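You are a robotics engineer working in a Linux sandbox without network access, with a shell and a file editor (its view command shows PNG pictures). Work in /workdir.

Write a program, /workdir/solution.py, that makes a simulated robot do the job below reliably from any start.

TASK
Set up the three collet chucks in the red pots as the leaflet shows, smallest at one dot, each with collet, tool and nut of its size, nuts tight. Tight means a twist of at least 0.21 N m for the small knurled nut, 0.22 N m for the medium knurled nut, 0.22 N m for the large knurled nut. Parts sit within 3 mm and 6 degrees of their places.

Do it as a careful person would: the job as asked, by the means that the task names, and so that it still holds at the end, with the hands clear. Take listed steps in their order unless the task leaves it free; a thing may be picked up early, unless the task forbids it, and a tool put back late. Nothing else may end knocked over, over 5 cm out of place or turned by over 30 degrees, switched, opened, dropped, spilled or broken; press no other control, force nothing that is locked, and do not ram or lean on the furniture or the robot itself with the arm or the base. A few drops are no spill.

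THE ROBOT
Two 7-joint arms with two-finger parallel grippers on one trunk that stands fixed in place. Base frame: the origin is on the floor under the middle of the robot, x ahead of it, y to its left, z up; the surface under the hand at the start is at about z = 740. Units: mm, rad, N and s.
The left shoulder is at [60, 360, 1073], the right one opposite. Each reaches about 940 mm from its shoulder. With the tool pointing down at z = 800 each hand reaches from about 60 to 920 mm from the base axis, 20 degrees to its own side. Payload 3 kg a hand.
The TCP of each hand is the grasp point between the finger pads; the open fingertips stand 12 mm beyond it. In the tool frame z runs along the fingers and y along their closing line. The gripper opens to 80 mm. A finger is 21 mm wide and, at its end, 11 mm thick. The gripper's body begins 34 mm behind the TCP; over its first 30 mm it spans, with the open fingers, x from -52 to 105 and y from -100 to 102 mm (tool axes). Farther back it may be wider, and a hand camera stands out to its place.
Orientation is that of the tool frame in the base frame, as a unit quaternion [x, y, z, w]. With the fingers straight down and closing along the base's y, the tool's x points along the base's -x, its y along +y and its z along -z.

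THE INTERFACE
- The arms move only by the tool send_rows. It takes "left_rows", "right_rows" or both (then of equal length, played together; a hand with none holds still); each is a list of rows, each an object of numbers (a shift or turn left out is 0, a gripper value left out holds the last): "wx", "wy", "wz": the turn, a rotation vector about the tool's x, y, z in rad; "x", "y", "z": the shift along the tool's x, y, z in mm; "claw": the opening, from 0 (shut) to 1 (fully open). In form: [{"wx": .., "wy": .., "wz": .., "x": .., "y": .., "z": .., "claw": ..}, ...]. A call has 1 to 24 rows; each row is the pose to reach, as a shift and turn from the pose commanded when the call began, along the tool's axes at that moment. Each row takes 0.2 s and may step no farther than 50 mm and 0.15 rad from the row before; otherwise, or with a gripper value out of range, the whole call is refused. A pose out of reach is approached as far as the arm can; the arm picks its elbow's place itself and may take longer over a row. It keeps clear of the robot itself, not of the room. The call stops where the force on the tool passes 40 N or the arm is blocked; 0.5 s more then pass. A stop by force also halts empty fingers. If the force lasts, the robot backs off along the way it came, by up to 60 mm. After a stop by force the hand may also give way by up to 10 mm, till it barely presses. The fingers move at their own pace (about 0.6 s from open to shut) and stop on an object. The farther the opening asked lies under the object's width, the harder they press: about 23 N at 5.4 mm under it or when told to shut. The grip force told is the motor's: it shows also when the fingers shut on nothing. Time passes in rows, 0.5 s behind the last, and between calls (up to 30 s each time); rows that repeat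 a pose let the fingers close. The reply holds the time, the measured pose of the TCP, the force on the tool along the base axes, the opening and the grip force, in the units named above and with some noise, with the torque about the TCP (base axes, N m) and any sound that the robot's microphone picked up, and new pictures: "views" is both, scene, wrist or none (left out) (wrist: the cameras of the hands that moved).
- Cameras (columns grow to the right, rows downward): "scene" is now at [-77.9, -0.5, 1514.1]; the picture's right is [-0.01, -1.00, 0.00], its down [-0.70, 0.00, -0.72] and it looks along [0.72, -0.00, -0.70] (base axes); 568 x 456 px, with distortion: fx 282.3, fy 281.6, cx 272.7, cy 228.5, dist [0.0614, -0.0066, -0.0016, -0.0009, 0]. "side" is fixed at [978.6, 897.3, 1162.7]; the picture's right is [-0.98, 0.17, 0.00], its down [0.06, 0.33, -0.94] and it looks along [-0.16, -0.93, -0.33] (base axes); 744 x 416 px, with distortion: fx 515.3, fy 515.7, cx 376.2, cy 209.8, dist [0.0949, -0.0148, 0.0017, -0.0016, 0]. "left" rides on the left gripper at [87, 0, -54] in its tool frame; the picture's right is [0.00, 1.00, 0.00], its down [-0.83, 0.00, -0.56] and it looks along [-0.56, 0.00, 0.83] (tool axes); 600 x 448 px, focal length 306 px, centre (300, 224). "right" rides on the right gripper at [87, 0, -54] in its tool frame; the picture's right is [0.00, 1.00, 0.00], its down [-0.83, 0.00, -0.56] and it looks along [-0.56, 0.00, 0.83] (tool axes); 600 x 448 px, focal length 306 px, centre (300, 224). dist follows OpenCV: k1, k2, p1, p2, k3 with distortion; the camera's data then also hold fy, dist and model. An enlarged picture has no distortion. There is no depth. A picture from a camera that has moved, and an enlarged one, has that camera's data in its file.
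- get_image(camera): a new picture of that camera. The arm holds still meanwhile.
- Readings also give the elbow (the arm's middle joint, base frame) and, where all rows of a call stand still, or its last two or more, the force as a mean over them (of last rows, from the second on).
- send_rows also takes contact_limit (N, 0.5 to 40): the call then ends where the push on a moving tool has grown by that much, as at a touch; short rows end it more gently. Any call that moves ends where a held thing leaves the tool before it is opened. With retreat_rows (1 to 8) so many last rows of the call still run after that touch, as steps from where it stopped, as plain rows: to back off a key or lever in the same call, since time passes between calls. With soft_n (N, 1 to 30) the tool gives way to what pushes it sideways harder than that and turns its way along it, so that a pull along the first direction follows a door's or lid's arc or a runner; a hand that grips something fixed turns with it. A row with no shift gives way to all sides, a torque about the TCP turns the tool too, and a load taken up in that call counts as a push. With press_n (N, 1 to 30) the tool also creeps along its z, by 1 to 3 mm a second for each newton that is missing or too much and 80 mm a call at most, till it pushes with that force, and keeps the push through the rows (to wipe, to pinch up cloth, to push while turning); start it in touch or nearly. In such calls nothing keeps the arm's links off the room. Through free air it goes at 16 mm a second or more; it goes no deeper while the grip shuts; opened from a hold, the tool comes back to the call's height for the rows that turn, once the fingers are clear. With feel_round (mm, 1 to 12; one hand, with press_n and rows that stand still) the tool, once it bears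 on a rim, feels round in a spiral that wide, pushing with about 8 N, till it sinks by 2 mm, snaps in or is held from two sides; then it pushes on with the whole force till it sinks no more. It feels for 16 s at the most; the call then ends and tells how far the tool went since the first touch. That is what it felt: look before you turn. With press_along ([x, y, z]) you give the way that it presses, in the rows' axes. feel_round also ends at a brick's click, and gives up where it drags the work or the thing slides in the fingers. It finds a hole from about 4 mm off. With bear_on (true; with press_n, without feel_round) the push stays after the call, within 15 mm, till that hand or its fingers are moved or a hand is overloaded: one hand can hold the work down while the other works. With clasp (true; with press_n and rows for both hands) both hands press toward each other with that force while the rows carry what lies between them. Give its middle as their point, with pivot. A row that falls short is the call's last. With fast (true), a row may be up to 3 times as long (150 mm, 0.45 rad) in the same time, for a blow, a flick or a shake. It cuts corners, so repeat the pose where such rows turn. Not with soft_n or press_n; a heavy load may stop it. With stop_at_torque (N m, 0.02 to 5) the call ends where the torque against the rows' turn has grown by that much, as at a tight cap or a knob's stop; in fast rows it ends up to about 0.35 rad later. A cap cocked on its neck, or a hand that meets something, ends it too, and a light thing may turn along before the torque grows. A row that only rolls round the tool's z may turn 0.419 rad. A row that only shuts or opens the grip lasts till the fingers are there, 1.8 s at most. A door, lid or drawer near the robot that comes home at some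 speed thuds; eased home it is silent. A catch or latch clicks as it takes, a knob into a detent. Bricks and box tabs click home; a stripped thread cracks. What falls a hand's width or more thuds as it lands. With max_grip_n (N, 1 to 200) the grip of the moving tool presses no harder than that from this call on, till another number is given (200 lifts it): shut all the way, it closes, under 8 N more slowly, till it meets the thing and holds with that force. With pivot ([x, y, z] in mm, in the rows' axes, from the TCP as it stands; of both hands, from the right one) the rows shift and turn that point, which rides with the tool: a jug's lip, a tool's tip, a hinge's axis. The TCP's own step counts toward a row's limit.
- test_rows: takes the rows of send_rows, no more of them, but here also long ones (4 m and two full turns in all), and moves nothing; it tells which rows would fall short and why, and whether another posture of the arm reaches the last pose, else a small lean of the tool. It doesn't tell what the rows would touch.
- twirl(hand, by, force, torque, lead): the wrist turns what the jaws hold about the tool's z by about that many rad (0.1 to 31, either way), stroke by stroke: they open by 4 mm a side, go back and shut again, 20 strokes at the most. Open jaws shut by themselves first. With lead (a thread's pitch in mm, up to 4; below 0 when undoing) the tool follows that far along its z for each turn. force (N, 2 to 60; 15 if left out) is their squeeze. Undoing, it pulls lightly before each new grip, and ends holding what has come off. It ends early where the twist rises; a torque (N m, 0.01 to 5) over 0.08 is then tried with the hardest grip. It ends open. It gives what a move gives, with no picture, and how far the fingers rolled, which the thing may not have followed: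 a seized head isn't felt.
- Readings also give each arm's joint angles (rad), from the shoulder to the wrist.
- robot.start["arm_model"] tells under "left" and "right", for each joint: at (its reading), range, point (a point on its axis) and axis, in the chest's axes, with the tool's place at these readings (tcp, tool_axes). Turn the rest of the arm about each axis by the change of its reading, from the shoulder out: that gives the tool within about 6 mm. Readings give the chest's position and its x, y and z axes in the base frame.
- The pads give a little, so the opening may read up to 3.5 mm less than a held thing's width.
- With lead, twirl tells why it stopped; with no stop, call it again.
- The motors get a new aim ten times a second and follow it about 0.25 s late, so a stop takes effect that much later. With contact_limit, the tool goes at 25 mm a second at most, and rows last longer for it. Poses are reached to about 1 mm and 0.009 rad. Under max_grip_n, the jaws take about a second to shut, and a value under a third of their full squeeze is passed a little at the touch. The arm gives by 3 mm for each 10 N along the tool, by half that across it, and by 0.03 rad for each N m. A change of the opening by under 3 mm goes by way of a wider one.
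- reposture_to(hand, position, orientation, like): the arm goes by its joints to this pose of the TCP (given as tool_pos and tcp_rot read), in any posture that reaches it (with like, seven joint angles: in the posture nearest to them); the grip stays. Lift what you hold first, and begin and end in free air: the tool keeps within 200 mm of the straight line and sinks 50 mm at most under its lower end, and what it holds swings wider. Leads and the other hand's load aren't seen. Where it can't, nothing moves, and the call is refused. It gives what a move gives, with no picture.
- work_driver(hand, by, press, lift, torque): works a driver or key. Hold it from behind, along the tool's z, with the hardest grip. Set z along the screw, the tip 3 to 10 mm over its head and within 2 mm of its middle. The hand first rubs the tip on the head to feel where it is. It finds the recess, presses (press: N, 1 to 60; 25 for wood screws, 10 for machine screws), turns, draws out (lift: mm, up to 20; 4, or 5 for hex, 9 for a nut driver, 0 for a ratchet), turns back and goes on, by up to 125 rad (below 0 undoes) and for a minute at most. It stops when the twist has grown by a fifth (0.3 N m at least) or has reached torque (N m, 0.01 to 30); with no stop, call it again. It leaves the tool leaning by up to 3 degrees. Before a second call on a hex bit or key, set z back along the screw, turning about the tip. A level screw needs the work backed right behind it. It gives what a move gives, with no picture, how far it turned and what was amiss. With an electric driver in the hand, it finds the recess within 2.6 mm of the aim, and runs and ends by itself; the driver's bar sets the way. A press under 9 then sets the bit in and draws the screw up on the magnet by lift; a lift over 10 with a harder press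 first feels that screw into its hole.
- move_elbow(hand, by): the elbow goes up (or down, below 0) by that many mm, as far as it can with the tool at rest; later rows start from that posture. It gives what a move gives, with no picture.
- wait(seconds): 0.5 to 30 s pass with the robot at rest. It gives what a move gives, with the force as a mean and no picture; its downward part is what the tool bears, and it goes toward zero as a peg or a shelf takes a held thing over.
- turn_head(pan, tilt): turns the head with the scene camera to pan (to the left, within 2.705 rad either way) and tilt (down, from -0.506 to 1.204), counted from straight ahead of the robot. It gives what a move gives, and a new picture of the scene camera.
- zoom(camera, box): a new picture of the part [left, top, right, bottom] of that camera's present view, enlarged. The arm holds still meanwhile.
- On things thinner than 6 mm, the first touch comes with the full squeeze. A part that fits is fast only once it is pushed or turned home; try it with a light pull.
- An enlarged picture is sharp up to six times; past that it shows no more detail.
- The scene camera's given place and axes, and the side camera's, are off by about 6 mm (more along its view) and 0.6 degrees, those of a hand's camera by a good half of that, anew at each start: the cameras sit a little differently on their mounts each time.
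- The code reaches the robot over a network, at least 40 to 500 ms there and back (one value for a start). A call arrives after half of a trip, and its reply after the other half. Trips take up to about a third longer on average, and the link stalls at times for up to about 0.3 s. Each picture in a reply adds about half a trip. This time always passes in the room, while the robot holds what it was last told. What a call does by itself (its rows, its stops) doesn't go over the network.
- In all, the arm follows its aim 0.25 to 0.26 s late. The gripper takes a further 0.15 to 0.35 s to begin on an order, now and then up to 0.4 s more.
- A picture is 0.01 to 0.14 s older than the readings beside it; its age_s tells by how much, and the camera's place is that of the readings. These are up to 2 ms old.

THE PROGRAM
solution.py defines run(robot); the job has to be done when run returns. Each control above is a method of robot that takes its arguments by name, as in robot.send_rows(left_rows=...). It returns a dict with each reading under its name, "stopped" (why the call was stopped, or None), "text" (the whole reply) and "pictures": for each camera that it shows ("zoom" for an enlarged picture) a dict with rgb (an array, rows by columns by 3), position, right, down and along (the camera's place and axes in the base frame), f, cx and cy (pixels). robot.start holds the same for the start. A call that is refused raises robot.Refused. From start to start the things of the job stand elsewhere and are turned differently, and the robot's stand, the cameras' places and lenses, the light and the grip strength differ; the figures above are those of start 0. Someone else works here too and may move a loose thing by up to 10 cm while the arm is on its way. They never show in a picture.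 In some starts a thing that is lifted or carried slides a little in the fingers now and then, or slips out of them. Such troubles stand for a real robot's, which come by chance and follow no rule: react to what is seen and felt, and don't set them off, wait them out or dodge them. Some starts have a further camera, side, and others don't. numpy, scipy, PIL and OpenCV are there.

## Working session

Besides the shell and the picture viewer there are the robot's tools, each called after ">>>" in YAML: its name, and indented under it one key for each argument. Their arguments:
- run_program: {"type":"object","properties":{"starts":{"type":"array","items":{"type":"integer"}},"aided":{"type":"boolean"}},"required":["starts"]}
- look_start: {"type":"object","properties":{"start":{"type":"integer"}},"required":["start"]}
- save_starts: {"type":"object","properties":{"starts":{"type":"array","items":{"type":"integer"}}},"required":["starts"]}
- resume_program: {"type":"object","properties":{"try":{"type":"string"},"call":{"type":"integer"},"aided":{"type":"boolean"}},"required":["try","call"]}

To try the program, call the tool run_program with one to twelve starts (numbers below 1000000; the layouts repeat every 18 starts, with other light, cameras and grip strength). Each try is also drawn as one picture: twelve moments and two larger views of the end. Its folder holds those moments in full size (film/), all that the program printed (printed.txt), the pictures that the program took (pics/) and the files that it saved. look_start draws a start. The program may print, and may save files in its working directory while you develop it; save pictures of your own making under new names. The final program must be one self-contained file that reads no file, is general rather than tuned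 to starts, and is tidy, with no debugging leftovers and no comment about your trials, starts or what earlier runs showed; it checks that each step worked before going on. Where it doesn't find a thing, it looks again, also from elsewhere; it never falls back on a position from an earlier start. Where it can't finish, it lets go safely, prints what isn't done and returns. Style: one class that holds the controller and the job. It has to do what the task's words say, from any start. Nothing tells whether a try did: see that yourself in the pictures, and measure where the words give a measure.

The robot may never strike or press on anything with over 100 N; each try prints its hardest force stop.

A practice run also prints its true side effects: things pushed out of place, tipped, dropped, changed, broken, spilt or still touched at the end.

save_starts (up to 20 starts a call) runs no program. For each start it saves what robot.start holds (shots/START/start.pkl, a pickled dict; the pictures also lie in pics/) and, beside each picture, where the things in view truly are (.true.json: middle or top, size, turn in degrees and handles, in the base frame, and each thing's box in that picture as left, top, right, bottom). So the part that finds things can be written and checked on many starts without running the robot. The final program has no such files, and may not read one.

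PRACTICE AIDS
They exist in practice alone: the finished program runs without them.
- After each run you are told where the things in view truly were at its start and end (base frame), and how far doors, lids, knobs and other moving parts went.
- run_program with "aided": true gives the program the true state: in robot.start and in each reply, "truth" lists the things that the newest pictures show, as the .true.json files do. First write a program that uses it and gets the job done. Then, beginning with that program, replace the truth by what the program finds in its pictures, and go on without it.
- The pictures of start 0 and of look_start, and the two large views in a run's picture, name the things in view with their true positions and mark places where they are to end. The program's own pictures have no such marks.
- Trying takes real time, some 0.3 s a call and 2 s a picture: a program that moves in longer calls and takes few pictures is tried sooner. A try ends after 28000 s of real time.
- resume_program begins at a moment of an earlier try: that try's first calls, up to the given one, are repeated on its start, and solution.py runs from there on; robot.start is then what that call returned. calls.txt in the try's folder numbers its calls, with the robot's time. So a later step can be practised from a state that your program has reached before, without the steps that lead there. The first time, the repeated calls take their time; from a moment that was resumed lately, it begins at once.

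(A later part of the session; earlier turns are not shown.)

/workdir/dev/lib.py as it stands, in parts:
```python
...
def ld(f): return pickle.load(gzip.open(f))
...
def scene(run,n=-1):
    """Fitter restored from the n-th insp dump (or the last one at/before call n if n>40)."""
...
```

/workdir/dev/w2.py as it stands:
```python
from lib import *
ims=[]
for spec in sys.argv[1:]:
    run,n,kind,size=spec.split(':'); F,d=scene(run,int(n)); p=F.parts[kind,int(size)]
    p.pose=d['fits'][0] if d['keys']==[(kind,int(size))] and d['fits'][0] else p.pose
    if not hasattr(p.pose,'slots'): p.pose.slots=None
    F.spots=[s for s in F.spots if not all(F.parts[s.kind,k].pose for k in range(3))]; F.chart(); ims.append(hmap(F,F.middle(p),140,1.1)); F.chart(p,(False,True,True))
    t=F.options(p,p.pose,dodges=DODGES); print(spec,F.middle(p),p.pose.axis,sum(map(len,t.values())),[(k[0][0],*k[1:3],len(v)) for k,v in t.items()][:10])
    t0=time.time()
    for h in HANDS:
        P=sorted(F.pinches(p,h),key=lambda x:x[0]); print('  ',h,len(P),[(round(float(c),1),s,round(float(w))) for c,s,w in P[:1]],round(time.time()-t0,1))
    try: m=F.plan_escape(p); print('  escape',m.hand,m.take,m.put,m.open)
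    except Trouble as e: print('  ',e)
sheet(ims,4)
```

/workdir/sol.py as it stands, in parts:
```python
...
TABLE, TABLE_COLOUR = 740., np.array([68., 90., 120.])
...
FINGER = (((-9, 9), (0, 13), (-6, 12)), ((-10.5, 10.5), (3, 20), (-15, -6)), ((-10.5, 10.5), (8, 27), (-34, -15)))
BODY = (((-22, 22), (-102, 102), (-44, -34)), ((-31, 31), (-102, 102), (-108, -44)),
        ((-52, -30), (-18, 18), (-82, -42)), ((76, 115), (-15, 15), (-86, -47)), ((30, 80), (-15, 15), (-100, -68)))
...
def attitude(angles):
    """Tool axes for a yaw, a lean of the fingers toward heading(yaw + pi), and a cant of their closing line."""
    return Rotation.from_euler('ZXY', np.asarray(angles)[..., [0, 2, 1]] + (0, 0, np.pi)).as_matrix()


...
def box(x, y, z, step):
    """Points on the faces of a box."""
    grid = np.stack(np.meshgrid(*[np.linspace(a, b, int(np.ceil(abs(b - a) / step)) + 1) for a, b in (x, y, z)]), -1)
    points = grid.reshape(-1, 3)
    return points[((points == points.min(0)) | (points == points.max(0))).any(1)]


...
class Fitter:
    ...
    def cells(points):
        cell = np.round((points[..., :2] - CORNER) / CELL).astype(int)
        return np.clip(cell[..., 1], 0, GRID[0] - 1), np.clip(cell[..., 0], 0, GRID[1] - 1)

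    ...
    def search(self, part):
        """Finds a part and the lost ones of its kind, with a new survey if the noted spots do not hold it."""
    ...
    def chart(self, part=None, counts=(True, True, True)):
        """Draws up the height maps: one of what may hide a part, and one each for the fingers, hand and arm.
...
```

```bash
cd /workdir; ls runs | tr '\n' ' '; grep -l "DROP at" runs/*/printed.txt | wc -l; for f in runs/0[12]*/printed.txt; do grep -H "again" $f | grep -v "practice" | grep -i "left\|slip\|held\|askew" | grep -v "left hand did not get through: \(it fell\|out of\)" | cut -c6-200; done
```

```text
002_start2 003_start2 004_start2 005_start2 006_start2 007_start2 008_start0 009_start1 009_start11 009_start13 009_start15 009_start17 009_start2 009_start3 009_start4 009_start5 009_start6 009_start7 009_start8 010_start10 010_start12 010_start14 010_start16 010_start9 011_start1 011_start13 011_start3 012_start1 012_start3 012_start4 012_start9 013_start3 014_start9 015_start9 016_start3 016_start9 017_start0 017_start11 017_start17 017_start4 017_start7 017_start8 018_start1 018_start3 019_start0 019_start10 019_start11 019_start13 019_start17 019_start2 019_start3 019_start5 019_start6 019_start7 019_start8 019_start9 020_start8 021_start10 021_start3 022_start10 023_start10 023_start8 024_start13 024_start2 025_start0 025_start12 025_start13 025_start17 025_start4 025_start8 026_start10 026_start14 026_start15 026_start16 026_start2 026_start7 027_start1 027_start11 027_start14 027_start3 027_start6 027_start9 028_start19 028_start21 028_start23 028_start24 028_start27 028_start29 029_start38 029_start41 029_start43 029_start46 029_start50 029_start52 18
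018_start1/printed.txt:[402 591s]    send_rows feel stopped in row 3 (right hand): it sank and bears a [669.3, -40.3, 889.3] [0.8, 0.5, -0.1] 11.2 opped in row 3 (right hand): it sank and bears a
019_start10/printed.txt:[521 840s]    send_rows stopped in row 3 (left hand): it sank and bears again, or is held from two sides; the commanded pose [621.2, 102.6, 880.3] [0.4, -0.4, 0.5] 33.3 
019_start2/printed.txt:the right hand did not get through: stopped in row 8 (right hand): the held thing left the tool; the commanded pose is now the measured one; trying again
019_start2/printed.txt:the right hand did not get through: stopped in row 11 (right hand): the held thing left the tool; the commanded pose is now the measured one; trying again
019_start6/printed.txt:the left hand did not get through: stopped in row 8 (left hand): the held thing left the tool; the commanded pose is now the measured one; trying again
019_start6/printed.txt:the left hand did not get through: stopped in row 1 (left hand): the held thing left the tool; the commanded pose is now the measured one; trying again
019_start7/printed.txt:[538 927s]    send_rows stopped in row 3 (left hand): it sank and bears again, or is held from two sides; the commanded pose [623.2, -2.3, 880.8] [-0.5, 1.5, 0.7] 32.9 
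019_start9/printed.txt:the left hand did not get through: stopped in row 8 (left hand): the held thing left the tool; the commanded pose is now the measured one; trying again
019_start9/printed.txt:[670 1204s]    send_rows stopped in row 3 (right hand): it sank and bears again, or is held from two sides; the commanded pos [566.2, 193.4, 909.7] [0.9, 0.7, -0.1] 7.2 
019_start9/printed.txt:[680 1216s]    send_rows stopped in row 3 (right hand): it sank and bears again, or is held from two sides; the commanded pos [566.5, 193.0, 907.8] [-0.9, 0.3, 1.3] 7.2 
019_start9/printed.txt:[690 1233s]    send_rows stopped in row 3 (right hand): it sank and bears again, or is held from two sides; the commanded pos [567.5, 190.6, 889.9] [1.1, -0.8, 0.6] 7.2 
025_start12/printed.txt:the left hand did not get through: stopped in row 9 (left hand): the held thing left the tool; the commanded pose is now the measured one; trying again
025_start12/printed.txt:the right hand did not get through: stopped in row 10 (right hand): the held thing left the tool; the commanded pose is now the measured one; trying again
026_start10/printed.txt:the right hand did not get through: stopped in row 2 (right hand): the held thing left the tool; the commanded pose is now the measured one; trying again
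026_start10/printed.txt:the right hand did not get through: stopped in row 11 (right hand): the held thing left the tool; the commanded pose is now the measured one; trying again
026_start10/printed.txt:the small tool sits askew in the fingers; trying again
026_start14/printed.txt:the left hand did not get through: stopped in row 2 (left hand): the held thing left the tool; the commanded pose is now the measured one; trying again
026_start15/printed.txt:the large collet sits askew in the fingers; trying again
026_start15/printed.txt:[693 1033s]    send_rows stopped in row 3 (left hand): it sank and bears again, or is held from two sides; the commanded pose [617.7, 56.8, 869.3] [-0.7, 0.0, 0.2] 25.3 
026_start2/printed.txt:the large chuck has left the fingers; trying again
027_start11/printed.txt:the medium chuck has left the fingers; trying again
027_start11/printed.txt:the left hand did not get through: stopped in row 9 (left hand): the held thing left the tool; the commanded pose is now the measured one; trying again
027_start11/printed.txt:the left hand did not get through: stopped in row 11 (left hand): the held thing left the tool; the commanded pose is now the measured one; trying again
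027_start3/printed.txt:[1537 2333s]    send_rows stopped in row 3 (left hand): it sank and bears again, or is held from two sides; the commanded pose [619.7, 1.4, 881.5] [1.0, 0.2, 1.4] 33.2 
027_start6/printed.txt:the right hand did not get through: stopped in row 11 (right hand): the held thing left the tool; the commanded pose is now the measured one; trying again
027_start9/printed.txt:the left hand did not get through: stopped in row 9 (left hand): the held thing left the tool; the commanded pose is now the measured one; trying again
027_start9/printed.txt:the right hand did not get through: stopped in row 8 (right hand): the held thing left the tool; the commanded pose is now the measured one; trying again
027_start9/printed.txt:the right hand did not get through: stopped in row 1 (right hand): the held thing left the tool; the commanded pose is now the measured one; trying again
027_start9/printed.txt:[1471 2040s]    send_rows stopped in row 3 (right hand): it sank and bears again, or is held from two sides; the commanded pos [555.4, 193.7, 887.3] [1.1, -1.4, 1.5] 6.9 
028_start21/printed.txt:the right hand did not get through: stopped in row 15 (right hand): the held thing left the tool; the commanded pose is now the measured one; trying again
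028_start21/printed.txt:the right hand did not get through: stopped in row 12 (right hand): the held thing left the tool; the commanded pose is now the measured one; trying again
028_start24/printed.txt:the left hand did not get through: stopped in row 8 (left hand): the held thing left the tool; the commanded pose is now the measured one; trying again
028_start24/printed.txt:[795 1358s]    send_rows stopped in row 3 (right hand): it sank and bears again, or is held from two sides; the commanded pos [568.6, -1.6, 880.4] [0.4, 0.6, 0.9] 32.8 
028_start24/printed.txt:the right hand did not get through: stopped in row 3 (right hand): the held thing left the tool; the commanded pose is now the measured one; trying again
028_start27/printed.txt:[482 641s]    send_rows stopped in row 3 (right hand): it sank and bears again, or is held from two sides; the commanded pos [570.3, 98.4, 889.4] [-0.6, 1.6, 0.4] 8.6 
029_start38/printed.txt:the right hand did not get through: stopped in row 8 (right hand): the held thing left the tool; the commanded pose is now the measured one; trying again
029_start38/printed.txt:the right hand did not get through: stopped in row 7 (right hand): the held thing left the tool; the commanded pose is now the measured one; trying again
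029_start38/printed.txt:the left hand did not get through: stopped in row 16 (left hand): the held thing left the tool; the commanded pose is now the measured one; trying again
029_start38/printed.txt:the left hand did not get through: stopped in row 8 (left hand): the held thing left the tool; the commanded pose is now the measured one; trying again
029_start41/printed.txt:[1122 1649s]    send_rows stopped in row 3 (left hand): it sank and bears again, or is held from two sides; the commanded pose [619.4, 140.2, 904.8] [0.8, 1.3, 1.5] 6.6 
029_start43/printed.txt:the left hand did not get through: stopped in row 9 (left hand): the held thing left the tool; the commanded pose is now the measured one; trying again
029_start50/printed.txt:[1357 1858s]    send_rows stopped in row 3 (left hand): it sank and bears again, or is held from two sides; the commanded pose [574.8, 46.0, 887.4] [1.5, 0.9, 0.5] 7.0 
```

```bash
cd /workdir && cat > dev/slips.py <<'EOF'
import glob,re
for f in sorted(glob.glob('/workdir/runs/02[5-9]*/printed.txt')):
    L=open(f).read().split('\n'); lg=open(f.replace('printed','log')).read().split('\n')
    for i,l in enumerate(L):
        if 'trying again' in l and ('held thing left' in l or 'has left the f' in l):
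            pl=[x for x in L[:i] if 'PLAN ' in x or 'ESCAPE' in x][-1]; name=re.search(r'(small|medium|large) \w+',pl).group(0)
            took=[x for x in L[:i] if ' took' in x][-1]; n0=int(took[1:].split()[0])
            nxt=[x for x in L[i:] if '= '+name in x or 'FAILED '+name in x][:1]
            seq=[x for x in lg if x and x.split()[0].isdigit() and int(x.split()[0])>=n0]
            k=[j for j,x in enumerate(seq) if 'left the tool' in x or float(re.findall(r'\] ([-\d.]+) ',x)[0])<2][0]
            p=lambda x:re.search(r'\[(.*?)\]',x).group(1).split()[:3]
            print(f[14:-12],name,'| took',p(seq[0]),seq[0].split()[1],'lost',k,p(seq[k]),seq[k].split()[1],'|',re.sub(' +',' ',nxt[0].split(name)[1])[:28] if nxt else '')
EOF
python3 dev/slips.py
```

```text
025_start12 medium chuck | took ['720.2', '227.7', '828.8'] 240 lost 1 ['721.1', '226.6', '898.3'] 243 |  [717. 221. 791.] t0 m0.42 E
025_start12 medium tool | took ['659.6', '-123.5', '800.'] 634 lost 2 ['595.3', '34.', '937.7'] 637 |  [679. -31. 750.] t90 m0.29 
026_start10 large tool | took ['709.6', '-179.7', '803.'] 1227 lost 1 ['709.5', '-180.5', '832.2'] 1228 |  [ 710. -181. 781.] t0 m0.41
026_start10 medium tool | took ['527.3', '-379.6', '755.8'] 1374 lost 2 ['571.4', '-127.1', '889.1'] 1378 |  [778. 189. 745.] t90 m0.43 
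026_start14 small collet | took ['682.2', '138.5', '758.8'] 1039 lost 1 ['681.8', '137.9', '789.1'] 1041 |  [727. 80. 748.] t82 m0.52 E
026_start2 large chuck | took ['480.', '98.4', '828.'] 280 lost 8 ['620.7', '-140.3', '868.8'] 294 |  [ 620. -140. 806.] t0 m0.42
027_start11 medium chuck | took ['581.2', '74.7', '828.'] 483 lost 1 ['581.3', '73.3', '918.'] 486 |  [556. 92. 771.] t62 m0.44 E
027_start11 large nut | took ['425.7', '-161.2', '765.'] 2827 lost 2 ['516.4', '-44.5', '948.3'] 2831 |  [ 570. -133. 761.] t90 m0.3
027_start11 large nut | took ['379.8', '84.5', '762.7'] 3022 lost 2 ['457.1', '18.4', '909.2'] 3026 |  [422. 40. 761.] t90 m0.34 E
027_start6 medium collet | took ['608.9', '-200.9', '761.1'] 1116 lost 2 ['537.7', '-212.6', '827.'] 1120 |  [ 656. -140. 750.] t82 m0.5
027_start9 medium chuck | took ['705.7', '443.5', '828.'] 570 lost 1 ['705.7', '443.6', '915.5'] 572 |  [704. 443. 791.] t0 m0.46 E
027_start9 large chuck | took ['410.5', '-29.5', '772.9'] 891 lost 1 ['410.8', '-29.3', '831.5'] 893 |  [442. -40. 762.] t74 m0.45 
027_start9 small tool | took ['433.4', '-56.', '756.3'] 1977 lost 1 ['433.', '-56.1', '786.3'] 1978 |  [440. -72. 745.] t90 m0.60 
028_start21 small tool | took ['709.8', '-335.9', '796.3'] 581 lost 2 ['621.6', '88.8', '940.4'] 587 |  [796. -24. 744.] t90 m0.70 
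028_start21 large nut | took ['532.8', '-312.3', '764.3'] 1566 lost 2 ['619.2', '-90.5', '951.2'] 1570 |  [ 594. -156. 751.] t0 m0.45
028_start24 medium nut | took ['465.4', '-117.4', '765.1'] 1109 lost 2 ['519.5', '-56.9', '933.7'] 1113 |  [375. 68. 751.] t180 m0.38 
028_start24 large nut | took ['468.3', '-328.4', '764.3'] 1540 lost 1 ['467.2', '-327.5', '793.7'] 1543 |  [ 465. -341. 751.] t0 m0.51
029_start38 large chuck | took ['478.8', '98.7', '828.4'] 600 lost 2 ['592.5', '-94.', '953.2'] 607 |  [511. 46. 791.] t0 m0.43 E[
029_start38 small collet | took ['461.4', '98.', '758.5'] 1200 lost 2 ['491.6', '86.5', '813.8'] 1204 |  [-186.0, 127.0, 8.0] 82
029_start38 medium tool | took ['686.1', '93.2', '753.8'] 1648 lost 3 ['486.2', '-107.5', '849.7'] 1657 |  [510. -37. 746.] t90 m0.47 
029_start38 medium nut | took ['507.6', '-191.5', '764.9'] 2290 lost 2 ['562.5', '-117.8', '900.3'] 2293 |  [ 526. -148. 751.] t0 m0.42
029_start43 medium chuck | took ['513.2', '-48.1', '774.3'] 560 lost 2 ['563.4', '-27.7', '934.'] 567 |  [597. -47. 772.] t74 m0.42 
```

```bash
cd /workdir && export OMP_NUM_THREADS=1 OPENBLAS_NUM_THREADS=1; for s in 38 43 50 46; do grep -n " = large tool\| = small tool\| = medium tool\| = medium chuck" runs/029_start$s/printed.txt | tail -4 | cut -c1-110; done; cd dev; timeout 500 python3 w2.py 029_start41:1224:tool:0 029_start41:1331:tool:1 029_start43:1731:tool:0 029_start43:1731:tool:1 029_start38:1440:tool:2 029_start50:1320:tool:2 029_start46:600:chuck:1
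```

```text
167:[1424 2161s]  = large tool [ 845. -177.  746.] t90 m0.45 E[ 0.1 -0.3 -0.1] tt90
170:[1438 2189s]  = large tool [ 845. -177.  747.] t92 m0.44 E[ 0.1 -0.5  1.4] tt90
173:[1451 2216s]  = large tool [ 845. -178.  746.] t90 m0.43 E[ 0.  -0.6 -0.1] tt90
176:[1464 2244s]  = large tool [ 845. -177.  746.] t90 m0.47 E[ 0.3 -0.5 -0.1] tt90
210:[1697 2518s]  = medium tool [613. -38. 756.] t90 m0.50 E[ 0.3 -0.7  1.3] tt90
213:[1708 2542s]  = medium tool [613. -37. 756.] t90 m0.60 E[-0.   0.   1.3] tt90
216:[1719 2564s]  = medium tool [614. -37. 755.] t90 m0.58 E[ 0.7 -0.5 -0. ] tt90
219:[1730 2586s]  = medium tool [613. -37. 756.] t90 m0.47 E[-0.1 -0.3  1.3] tt90
175:[1431 1985s]  = large tool [ 561. -193.  746.] t90 m0.45 E[-0.6  0.8 -0.1] tt90
178:[1446 2019s]  = large tool [ 562. -193.  746.] t90 m0.48 E[-0.3  0.9 -0.1] tt90
181:[1461 2054s]  = large tool [ 562. -191.  751.] t85 m0.48 E[-0.3  3.3  5.2] tt90
190:[1491 2103s]  = large tool [ 561. -192.  746.] t90 m0.48 E[-0.1 -0.1 -0.1] tt90
128:[1023 1896s]  = small tool [ 748. -241.  744.] t90 m0.58 E[ 0.2  0.2 -0.1] tt90
133:[1050 1952s]  = small tool [486. 119. 744.] t90 m0.66 E[ 1.  -1.6 -0.1] tt90
138:[1084 2014s]  = small tool [620. 190. 871.] t0 m0.46 E[-0.4 -0.3  0. ] tt0
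146:[1123 2082s]  = large tool [619.   9. 868.] t0 m0.38 E[ 0.1 -0.6  0. ] tt0
029_start41:1224:tool:0 [666.66 228.44 743.9 ] [0.8  0.59 0.  ] 0 []
   left 0 [] 2.1
   right 0 [] 2.5
   no way was found to grip the small toolTraceback (most recent call last):
  File "/workdir/dev/w2.py", line 6, in <module>
    if not hasattr(p.pose,'slots'): p.pose.slots=None
                                    ^^^^^^^^^^^^
AttributeError: 'NoneType' object has no attribute 'slots' and no __dict__ for setting new attributes
```

View /workdir/tmp/a.png

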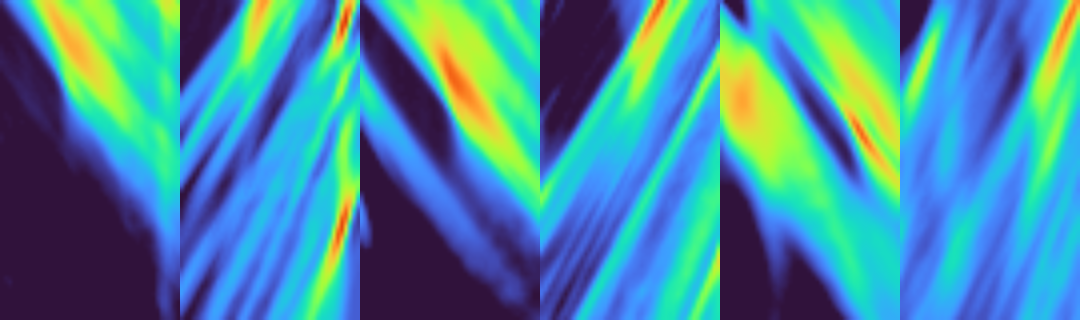

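```bash
cd /workdir/dev && export OMP_NUM_THREADS=1 OPENBLAS_NUM_THREADS=1; grep -n " = medium chuck" ../runs/029_start46/printed.txt | tail -7 | cut -c1-100;  timeout 500 python3 w2.py 029_start41:1224:tool:0 029_start41:1345:tool:1 029_start43:1731:tool:0 029_start43:1731:tool:1 029_start38:1440:tool:2 029_start50:1446:tool:2 029_start46:600:chuck:1
```

```text
64:[575 1052s]  = medium chuck [702.  54. 762.] t74 m0.42 E[0.1 0.4 0.2] tt74
67:[594 1087s]  = medium chuck [702.  54. 762.] t74 m0.43 E[-0.  -0.   0.2] tt74
71:[618 1134s]  = medium chuck [702.  54. 762.] t74 m0.40 E[-0.1  0.2  0.2] tt74
74:[638 1174s]  = medium chuck [702.  54. 762.] t74 m0.41 E[0.  0.4 0.2] tt74
77:[657 1213s]  = medium chuck [702.  54. 762.] t74 m0.41 E[-0.2  0.3  0.2] tt74
80:[679 1265s]  = medium chuck [702.  54. 762.] t74 m0.40 E[0.1 0.3 0.2] tt74
83:[699 1303s]  = medium chuck [702.  54. 762.] t74 m0.40 E[0.2 0.4 0.2] tt74
029_start41:1224:tool:0 [666.66 228.44 743.9 ] [0.8  0.59 0.  ] 0 []
   left 0 [] 1.8
   right 0 [] 2.2
   no way was found to grip the small tool
029_start41:1345:tool:1 [789.6   48.76 747.38] [-0.16  0.99 -0.05] 0 []
   left 0 [] 0.7
   right 0 [] 1.0
   no way was found to grip the medium tool
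029_start43:1731:tool:0 [842.94  13.99 743.9 ] [0.04 1.   0.  ] 0 []
   left 0 [] 0.1
   right 0 [] 0.2
   no way was found to grip the small tool
029_start43:1731:tool:1 [612.93 -37.28 756.3 ] [-0.85  0.53  0.  ] 0 []
   left 0 [] 1.2
   right 0 [] 3.1
   no way was found to grip the medium tool
029_start38:1440:tool:2 [ 845.07 -177.48  747.42] [-0.04  1.   -0.03] 0 []
   left 0 [] 0.1
   right 0 [] 1.0
   no way was found to grip the large tool
029_start50:1446:tool:2 [ 561.66 -193.06  745.9 ] [-1.    0.03  0.  ] 0 []
   left 0 [] 1.3
   right 0 [] 3.3
   no way was found to grip the large tool
029_start46:600:chuck:1 [699.02  47.69 764.14] [-0.41 -0.87  0.27] 211 [('l', 0, -90, 6), ('l', 0, -80, 5), ('l', 0, -85, 5), ('l', 0, -75, 3), ('l', 0, -70, 1), ('l', 0, 90, 6), ('l', 0, 80, 5), ('l', 0, 85, 5), ('l', 0, 75, 3), ('l', 0, 70, 1)]
   left 634 [(-0.2, array([705.14,  59.66, 765.08,  -2.01,   0.1 ,  -0.15]), 53)] 1.7
   right 102 [(0.7, array([698.74,  47.11, 773.61,   1.13,  -0.2 ,   0.  ]), 52)] 2.7
  escape left [705.14  59.66 765.08  -2.01   0.1   -0.15] [472.12 -44.03 765.08  -2.01   0.1   -0.15] 53.394185558375206
```

View /workdir/tmp/a.png

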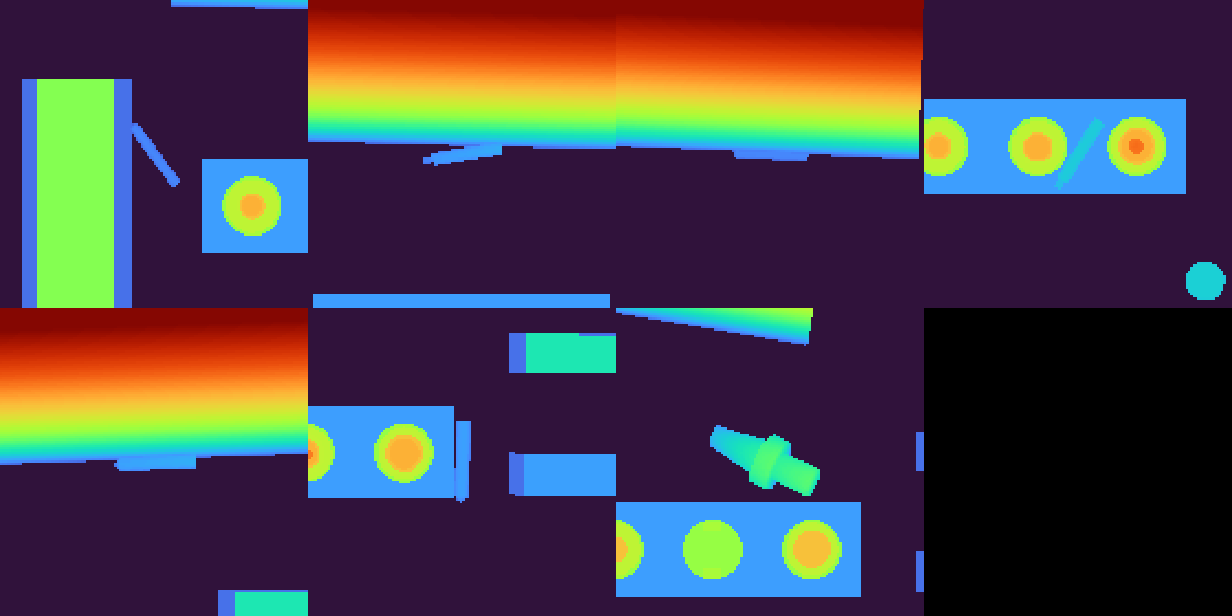

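```bash
cd /workdir && sed -n 60,86p runs/029_start46/printed.txt | sed 's/  */ /g' | cut -c1-170; awk '$1>=576 && $1<=584 || $1>=600 && $1<=608' runs/029_start46/log.txt | sed 's/  */ /g' | cut -c1-260; ls runs/029_start46/pics | sed -n '1,400p' | awk -F_ '$1>=570 && $1<=600' | head -20
```

```text
[543 998s] let go [621.5 9.8 842.4 0.27 0.18 -0. ]
[556 1017s] = large chuck [620. 10. 805.] t0 m0.48 E[ 0.3 -0.2 -0. ] tt0 sl 176/0
[557 1017s] PLAN medium chuck left (0, -85, None) [688.55 25.28 774.41 -2.05 -0.19 -0.13] [444.31 -41.48 774.45 -3.67 -0.18 0. ] 37 41 cost 12.5 cpu 4.3
the hand met something beside the medium chuck; trying again
[575 1052s] = medium chuck [702. 54. 762.] t74 m0.42 E[0.1 0.4 0.2] tt74
[576 1052s] PLAN medium chuck left (0, 85, None) [688.78 25.34 774.41 1.09 0.19 0.13] [444.31 -41.48 774.45 -0.52 0.18 0. ] 37 41 cost 13.1 cpu 4.0
the hand met something beside the medium chuck; trying again
[594 1087s] = medium chuck [702. 54. 762.] t74 m0.43 E[-0. -0. 0.2] tt74
[596 1098s] SHORT left [ 350. 520. 1080. -0.6 0. 0. ] [-1.2 -4.1 -1.7 -0. -0. 0. ] [-0.483, -0.714, -0.01, 2.704, -0.007, 1.15, -1.089]
[597 1098s] ESCAPE medium chuck right [698.74 47.11 773.61 1.13 -0.2 0. ] [488.37 121.47 773.61 2.17 -0.2 0. ] 52 cpu 1.7
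the hand met something beside the medium chuck; trying again
[618 1134s] = medium chuck [702. 54. 762.] t74 m0.40 E[-0.1 0.2 0.2] tt74
[619 1134s] PLAN medium chuck right (0, 70, None) [688.03 24.28 777.05 0.74 -0.08 0.13] [616.86 100.01 847.11 3.14 1.22 0. ] 46 41 cost 15.0 cpu 4.4
the hand met something beside the medium chuck; trying again
[638 1174s] = medium chuck [702. 54. 762.] t74 m0.41 E[0. 0.4 0.2] tt74
[639 1174s] PLAN medium chuck right (0, 85, None) [688.68 25.32 774.41 1.09 0.19 0.13] [475.48 100.31 774.45 1.05 0.18 0. ] 37 41 cost 16.2 cpu 4.3
the hand met something beside the medium chuck; trying again
[657 1213s] = medium chuck [702. 54. 762.] t74 m0.41 E[-0.2 0.3 0.2] tt74
[660 1228s] PLAN medium chuck left (0, -85, None) [688.46 25.22 774.41 -2.05 -0.19 -0.13] [444.31 -41.48 774.45 -3.67 -0.18 0. ] 37 41 cost 16.3 cpu 4.5
the hand met something beside the medium chuck; trying again
[679 1265s] = medium chuck [702. 54. 762.] t74 m0.40 E[0.1 0.3 0.2] tt74
[680 1265s] ESCAPE medium chuck left [701.24 52.56 774.62 -2.02 0.25 0. ] [468.16 -49.48 774.62 -2.02 0.25 0. ] 52 cpu 2.0
the hand met something beside the medium chuck; trying again
[699 1303s] = medium chuck [702. 54. 762.] t74 m0.40 E[0.2 0.4 0.2] tt74
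[700 1303s] PLAN medium chuck left (0, 85, None) [688.8 25.36 774.41 1.09 0.19 0.13] [444.31 -41.48 774.45 -0.52 0.18 0. ] 37 41 cost 16.9 cpu 4.3
the hand met something beside the medium chuck; trying again
[707 1322s] FAILED medium chuck [702.0, 54.0, 762.0] 74
577 1061 send_rows left 5 [688.9 24.5 877. 1.09 0.18 0.14] [-0.6, -0.1, 0.2] 79.8 0.1 [0.483, 0.815, -0.051, 1.325, 0.236, 1.155, 1.44] [312.6, 232.3, 1233.1] 
578 1062 send_rows left 2 [688.7 26.4 817.9 1.09 0.18 0.13] [0.1, 0.7, 0.6] 79.8 0.0 [0.478, 0.904, -0.042, 1.325, 0.244, 1.065, 1.417] [327.5, 226.1, 1203.4] 
581 1066 send_rows left 1 [688.6 25.1 816.8 1.09 0.19 0.14] [-0.8, 0.3, 0.3] 36.9 0.0 [0.48, 0.909, -0.042, 1.319, 0.244, 1.066, 1.421] [327.1, 223.4, 1205.1] 
582 1069 send_rows left 8 6 [689.8 24.7 791.6 1.09 0.19 0.14] [1.2, 0.4, -0.6] 36.9 0.1 [0.475, 0.962, -0.035, 1.292, 0.25, 1.047, 1.408] [337.5, 224.1, 1187.3] stopped in row 8 (left hand): the force on the tool changed by as much as was asked; the commanded 
583 1070 send_rows left 4 [687.4 24.1 850.7 1.09 0.19 0.14] [-1.5, 0.3, 0.0] 36.9 0.1 [0.482, 0.852, -0.044, 1.332, 0.241, 1.115, 1.428] [321.4, 227.3, 1218.8] 
600 1106 send_rows right 2 [699.6 48.1 823.1 1.13 -0.2 -0. ] [0.0, 0.4, 0.1] 80.1 0.0 [0.354, 0.909, 0.253, 1.414, -0.131, 0.675, -0.536] [332.6, -238.9, 1206.1] 
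603 1111 send_rows right 1 [698.3 48.2 825. 1.13 -0.2 -0. ] [0.0, 0.3, -0.3] 51.9 0.0 [0.354, 0.902, 0.255, 1.422, -0.131, 0.675, -0.536] [330.9, -236.0, 1205.8] 
604 1112 send_rows right 1 [699.4 47.2 826.1 1.13 -0.2 -0. ] [0.2, -0.8, -0.3] 51.9 0.0 [0.351, 0.902, 0.255, 1.421, -0.129, 0.677, -0.538] [330.9, -236.0, 1205.8] 
605 1114 send_rows right 10 6 [699.5 47. 817.9 1.13 -0.2 0. ] [1.2, 1.0, 0.4] 51.9 0.0 [0.354, 0.918, 0.253, 1.412, -0.131, 0.674, -0.538] [333.9, -238.7, 1201.4] stopped in row 4 (right hand): the force on the tool changed by as much as was asked; the command
606 1116 send_rows right 4 [699.3 47.4 876.9 1.13 -0.2 0. ] [0.2, 0.2, -0.5] 51.9 0.1 [0.34, 0.813, 0.271, 1.436, -0.119, 0.75, -0.536] [321.4, -244.7, 1231.9] 
608 1119 send_rows right 5 [672.8 22.3 871.1 0.79 -0. 0. ] [0.1, -0.1, -0.7] 80.1 0.0 [0.443, 0.77, 0.147, 1.452, -0.126, 0.927, -0.164] [307.7, -232.1, 1240.8] 
574_zoom.json
574_zoom.png
582_zoom.json
582_zoom.png
589_zoom.json
589_zoom.png
593_zoom.json
593_zoom.png
```

View /workdir/runs/029_start46/film.png

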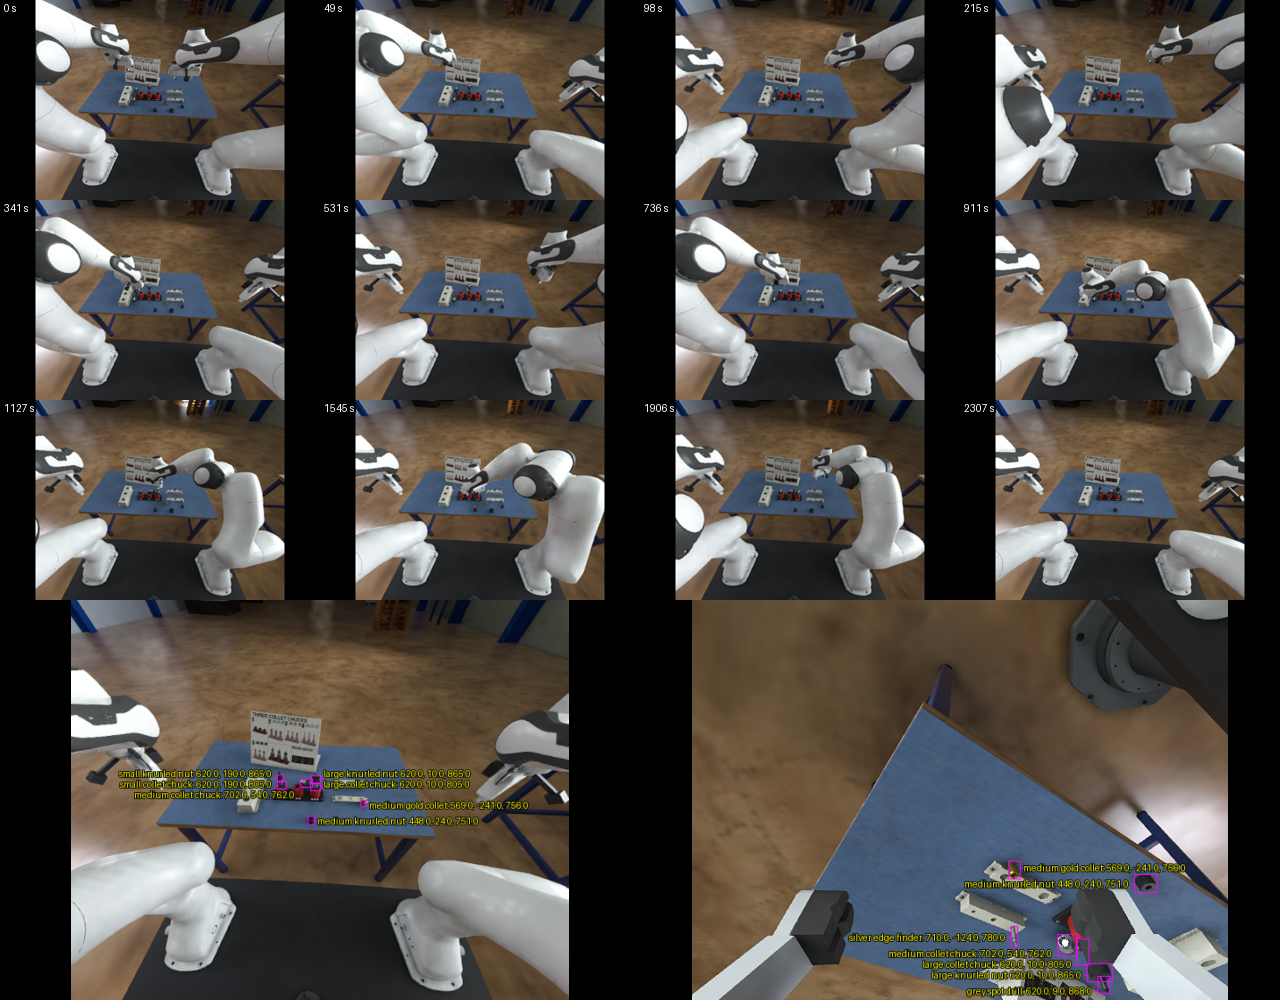

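```bash
cd /workdir && grep "stopped in row" runs/029_start46/log.txt | awk '$1>=556 && $1<=707' | sed 's/  */ /g' | cut -c1-170
```

```text
563 1034 send_rows left 9 6 [690. 26.2 802.8 -2.05 -0.19 -0.13] [-0.3, -0.3, 0.1] 36.8 0.0 [0.105, 1.005, 0.482, 1.311, -0.262, 1.052, -1.478] [358.1, 290.1, 1181.7] stop
582 1069 send_rows left 8 6 [689.8 24.7 791.6 1.09 0.19 0.14] [1.2, 0.4, -0.6] 36.9 0.1 [0.475, 0.962, -0.035, 1.292, 0.25, 1.047, 1.408] [337.5, 224.1, 1187.3] stopped i
605 1114 send_rows right 10 6 [699.5 47. 817.9 1.13 -0.2 0. ] [1.2, 1.0, 0.4] 51.9 0.0 [0.354, 0.918, 0.253, 1.412, -0.131, 0.674, -0.538] [333.9, -238.7, 1201.4] stopped
626 1156 send_rows right 8 6 [689.1 24. 807.2 0.74 -0.07 0.13] [0.2, 0.7, 0.8] 46.0 0.1 [0.599, 0.908, -0.098, 1.389, 0.309, 0.826, -0.407] [314.1, -198.1, 1205.0] stoppe
645 1195 send_rows right 8 6 [688.6 27.1 797. 1.08 0.19 0.14] [1.9, 2.3, 0.5] 37.3 0.0 [0.583, 1.159, -0.068, 0.897, 0.08, 1.325, -0.579] [331.5, -186.2, 1121.3] stopped 
667 1245 send_rows left 9 6 [689.6 24.7 803.7 -2.06 -0.19 -0.14] [0.8, 1.3, 0.4] 37.0 0.1 [0.216, 0.97, 0.328, 1.304, -0.106, 1.047, -1.555] [354.5, 268.3, 1187.3] stoppe
687 1284 send_rows left 9 6 [701.6 53.8 817.6 -2.02 0.25 0. ] [0.3, 1.6, 0.9] 52.0 0.0 [0.393, 0.836, 0.124, 1.482, -0.443, 0.883, -1.251] [324.3, 238.0, 1226.4] stopped 
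706 1321 send_rows left 8 6 [689.4 25.7 789.9 1.08 0.19 0.14] [1.6, 0.8, 0.0] 36.5 0.1 [0.559, 0.972, -0.155, 1.29, 0.361, 1.063, 1.351] [327.8, 209.5, 1186.0] stopped in
```

```bash
cd /workdir && sed -n 1,60p runs/029_start46/printed.txt | sed 's/  */ /g' | cut -c1-170; cat runs/029_start46/calls.txt | sed -n 604,607p | cut -c1-400
```

```text
practice failure; looking again from elsewhere
[163 303s] dots [619.89 189.86 619.92 100.01 619.93 10.21]
[163 303s] spots chuck (720,106)1185 (520,242)1167 (728,106)756 (664,248)746 (668,250)744 (518,252)113 (526,348)-356 (694,348)-343 (610,348)-324 (620,190)0 | true [[665.0
[174 321s] insp chuck [720. 106. 798.] 0:0.32/70 1:0.44/156 cpu 0.6
[185 339s] insp chuck [520. 242. 798.] 2:0.47/188 cpu 0.7
[196 356s] insp chuck [664. 248. 798.] 0:0.41/128 cpu 0.6
[196 356s] = medium chuck [722. 106. 791.] t0 m0.44 E[-0.3 0.3 0.2] tt0 sl 143/143
[196 356s] = large chuck [519. 243. 791.] t0 m0.47 E[0.3 0.5 0.2] tt0 sl 145/146
[196 356s] = small chuck [665. 245. 791.] t0 m0.41 E[0.1 0. 0.2] tt0 sl 39/39
[197 356s] PLAN small chuck left (0, -5, 0) [665.35 245.21 828.24 -2.46 -0.09 0. ] [620.18 189.86 842.24 -3.14 -0.09 0. ] 38 38 cost 0.5 cpu 0.7
[205 372s] took 22.0 23.0 N
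[208 377s] hold [666. 245. 880.] t0 m0.00 E[-0.4 0.5 0. ] tt0 | seen [666. 244. 880.] t0 m0.41 E[-0.1 0.3 -0.4] tt0
[209 380s] DROP at [628.7 200.7 946.7 -3.03 -0.09 0. ]
dropped for practice; trying again
[221 399s] insp chuck [665. 245. 798.] cpu 3.6
[221 399s] spots chuck (620,190)0 | true [[762.0, 130.0, 761.0], [722.0, 106.0, 791.0], [519.0, 242.0, 791.0]]
[232 419s] insp chuck [620. 190. 812.] cpu 2.7
[287 524s] spots chuck (767,130)0 (659,308)0 (764,136)-690 (526,348)-360 (610,348)-306 (694,348)-330 (620,190)0 (620,100)0 (620,10)0 | true [[762.0, 130.0, 761.0], [722.0
[301 555s] insp chuck [767. 130. 798.] 0:0.41/101 1:0.30/52 cpu 2.9
[301 555s] = small chuck [761. 130. 761.] t76 m0.41 E[-0.8 -0.1 0.3] tt76
[302 555s] PLAN small chuck left (0, -80, None) [793.76 131.34 772.58 -0.05 -0.08 -0.27] [485.93 -37.34 774.48 0.52 -0.1 0. ] 46 38 cost 12.7 cpu 4.3
[311 583s] took 21.7 22.9 N
[314 587s] hold [761. 129. 851.] t76 m0.00 E[-1.4 1.8 4.1] tt69 | seen [762. 127. 847.] t69 m0.43 E[ 0.4 0.1 -0.4] tt69
[315 587s] REPLAN small chuck left (0, -70, None) [792.9 130.1 863. -0.05 -0.08 -0.27] [486.42 -62.94 774.49 -0.52 0.08 0. ] 46 38 cost 9.0 cpu 3.5
[319 598s] hold [457. -45. 803.] t75 m0.00 E[-1.8 0.9 5.9] tt67 | seen [459. -46. 795.] t64 m0.42 E[-0.5 0.1 -1.8] tt67
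[322 602s] hold [458. -46. 802.] t74 m0.00 E[-2. 0.6 1.8] tt71 | seen [460. -47. 798.] t69 m0.44 E[-0.5 -0.1 -1.6] tt71
[325 606s] hold [458. -47. 802.] t75 m0.00 E[-1.1 1.3 4.4] tt70 | seen [459. -48. 798.] t70 m0.42 E[ 0.1 0.4 -0. ] tt70
[327 610s] let go [487.8 -63.5 813.4 -0.52 0.41 -0. ]
[340 630s] = small chuck [469. -46. 762.] t74 m0.39 E[ 0.3 -0.1 1.2] tt76
[341 630s] PLAN small chuck left (0, 60, None) [499.93 -59.32 774.4 -3.55 -0.25 -0. ] [618.49 187.43 847.62 -2.09 1.05 0. ] 38 38 cost 5.8 cpu 1.1
[350 649s] took 22.1 23.3 N
[353 654s] hold [471. -44. 853.] t74 m0.00 E[-2. 0.9 9.1] tt64 | seen [473. -45. 844.] t65 m0.50 E[ 0.2 -0.2 0.4] tt64
[354 654s] REPLAN small chuck left (0, 50, None) [501.2 -57.6 865.3 -3.56 -0.25 -0. ] [618.13 188.1 848.09 -2.36 0.87 0. ] 38 38 cost 4.9 cpu 0.4
[358 662s] hold [619. 188. 879.] t0 m0.00 E[-6.7 -7.8 -0.7] tt13 | seen [626. 195. 881.] t12 m0.42 E[-0.2 -1.1 0.8] tt13
[361 666s] hold [621. 190. 878.] t1 m0.00 E[-0.3 -0.9 1.3] tt1 | seen [621. 190. 878.] t1 m0.36 E[-0.4 -0.5 0.8] tt1
[366 676s] let go [615.3 184.2 851.2 -2.36 0.67 0. ]
[379 697s] = small chuck [620. 190. 813.] t0 m0.40 E[ 0.2 -0.1 -0.3] tt0 sl 40/42
[380 697s] PLAN small chuck left (0, 5, 10) [620.53 189.86 849.72 0.18 0.09 -0. ] [620.14 189.72 842.24 -0.52 0.09 0. ] 38 38 cost 0.4 cpu 0.6
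[388 712s] took 21.9 23.0 N
[392 719s] let go [620.5 189.6 842.2 -0.52 0.08 -0. ]
[405 738s] = small chuck [620. 190. 805.] t0 m0.47 E[-0. -0.4 -0.1] tt0 sl 2/0
[406 738s] PLAN medium chuck left (0, 0, 2) [721.75 106.27 828.25 -3.26 -0. 0. ] [619.92 100.01 842.25 -2.62 -0. 0. ] 41 41 cost 0.2 cpu 0.8
the medium chuck may have been moved; trying again
[421 762s] insp chuck [722. 106. 798.] cpu 1.9
[421 762s] spots chuck (620,100)0 | true [[620.0, 190.0, 805.0], [702.0, 54.0, 762.0], [519.0, 242.0, 791.0]]
[431 780s] insp chuck [620. 100. 812.] cpu 2.4
[485 880s] spots chuck (702,51)0 (661,309)0 (700,50)-916 (526,348)-349 (684,44)-781 (610,348)-308 (694,348)-342 (620,100)0 (620,10)0 (620,190)0 | true [[620.0, 190.0, 805
[496 902s] insp chuck [702. 51. 798.] 1:0.43/137 cpu 3.7
[496 902s] = medium chuck [702. 54. 762.] t74 m0.43 E[-0.2 0.4 0.2] tt74
[497 902s] PLAN large chuck right (0, 5, 5) [519.11 242.33 828.24 3.84 0.09 -0. ] [620.01 10.49 842.24 1.31 0.09 -0. ] 48 48 cost 0.9 cpu 1.3
[505 923s] took 31.8 22.7 N
[508 928s] hold [519. 243. 882.] t0 m0.00 E[ 0.4 -0.1 0.5] tt0 | seen [519. 243. 882.] t1 m0.47 E[ 0.1 -0.3 0.8] tt0
[509 931s] DROP at [528.6 221.2 945.6 3.61 0.09 0. ]
dropped for practice; trying again
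[520 950s] = large chuck [523. 243. 791.] t0 m0.46 E[ 0.4 -0.3 0.2] tt0 sl 143/142
[523 961s] PLAN large chuck left (0, 10, 1) [523.89 242.48 828.2 -0.39 0.17 0. ] [620.48 10.36 842.2 0.26 0.17 0. ] 48 48 cost 1.4 cpu 1.0
[531 977s] took 31.8 23.1 N
[534 981s] hold [523. 242. 881.] t0 m0.00 E[ 0.3 0.2 -0.3] tt0 | seen [523. 242. 881.] t0 m0.42 E[ 0.5 0.3 -0.1] tt0
[538 988s] hold [621. 12. 871.] t0 m0.00 E[ 0. -0.2 0.4] tt0 | seen [621. 12. 871.] t0 m0.41 E[ 0.1 0.2 -0. ] tt0
[543 998s] let go [621.5 9.8 842.4 0.27 0.18 -0. ]
604 1111.8 s send_rows
605 1113.6 s send_rows
606 1115.5 s send_rows
607 1116.1 s test_rows
```

```bash
cd /workdir/dev && export OMP_NUM_THREADS=1 OPENBLAS_NUM_THREADS=1; cat > x1.py <<'EOF'
from lib import *
C=np.array([[690,26.2,802.8,-2.05,-.19,-.13,37],[689.8,24.7,791.6,1.09,.19,.14,37],[699.5,47,817.9,1.13,-.2,0,52],[689.1,24,807.2,.74,-.07,.13,46],[688.6,27.1,797,1.08,.19,.14,37],[689.6,24.7,803.7,-2.06,-.19,-.14,37],[701.6,53.8,817.6,-2.02,.25,0,52],[689.4,25.7,789.9,1.08,.19,.14,37]])
F,d=scene('029_start46',600); F.chart()
body=np.vstack([box(*e,1.5) for e in BODY]); fin=np.vstack([box(*e,1.5) for e in FINGER])
ims=[]
for c in C:
    f=fin+(0,c[6]/2,0); P=c[:3]+np.vstack([body,f,f*(1,-1,1)])@attitude(c[3:6]).T
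    room=P[:,2]-TABLE-F.layers[0][F.cells(P)]; i=room.argmin()
    near=[(round(float(P[np.linalg.norm(P[:,:2]-p,axis=1)<r][:,2].min(initial=999)))) for p in F.pots for r in (17,27)]
    print(c[:3],'least room',room[i].round(),P[i],near)
for f in sorted(glob.glob('/workdir/runs/029_start46/d0[34]*.gz')):
    t=ld(f)['truth']; print(f[-20:],t['medium collet chuck']['centre'],t['medium collet chuck']['tilt'])
    if t['medium collet chuck']['tilt']>5: break
print(t.keys())
EOF
timeout 200 python3 x1.py; ls ../runs/029_start46/film
```

```text
[690.   26.2 802.8] least room 38.0 [640.29  83.61 841.51] [999, 999, 843, 842, 999, 858]
[689.8  24.7 791.6] least room 28.0 [637.9   83.38 831.43] [999, 999, 833, 831, 999, 847]
[699.5  47.  817.9] least room 42.0 [677.    60.25 806.14] [999, 999, 852, 850, 910, 861]
[689.1  24.  807.2] least room 26.0 [677.08  51.72 799.5 ] [999, 999, 853, 851, 999, 853]
[688.6  27.1 797. ] least room 33.0 [639.91  84.9  836.41] [999, 999, 838, 836, 999, 853]
[689.6  24.7 803.7] least room 40.0 [639.5   83.12 843.32] [999, 999, 845, 843, 999, 859]
[701.6  53.8 817.6] least room 44.0 [607.27  75.74 847.28] [999, 999, 850, 848, 999, 880]
[689.4  25.7 789.9] least room 26.0 [640.71  83.5  829.31] [999, 999, 831, 829, 999, 845]
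46/d0301_insp.pkl.gz [722.0, 106.0, 791.0] 0
46/d0314_hold.pkl.gz [702.0, 54.0, 762.0] 74
dict_keys(['small collet chuck', 'small gold collet', 'black twist drill', 'medium collet chuck', 'medium gold collet', 'silver edge finder', 'large collet chuck', 'large gold collet', 'grey spot drill', 'small knurled nut', 'medium knurled nut', 'large knurled nut', 'leaflet'])
00_0s.png
01_49s.png
02_98s.png
03_215s.png
04_341s.png
05_531s.png
06_736s.png
07_911s.png
08_1127s.png
09_1545s.png
10_1906s.png
11_2307s.png
```

```bash
cd /workdir/runs/029_start46 && python3 -c "
import cv2,numpy as np
a=[cv2.resize(cv2.imread('pics/'+f),(600,448)) for f in ('574_zoom.png','582_zoom.png','589_zoom.png','593_zoom.png')]
cv2.imwrite('/workdir/tmp/a.png',(255*(np.vstack([np.hstack(a[:2]),np.hstack(a[2:])])/255.)**.7).astype(np.uint8))"
```

```text
(no output)
```

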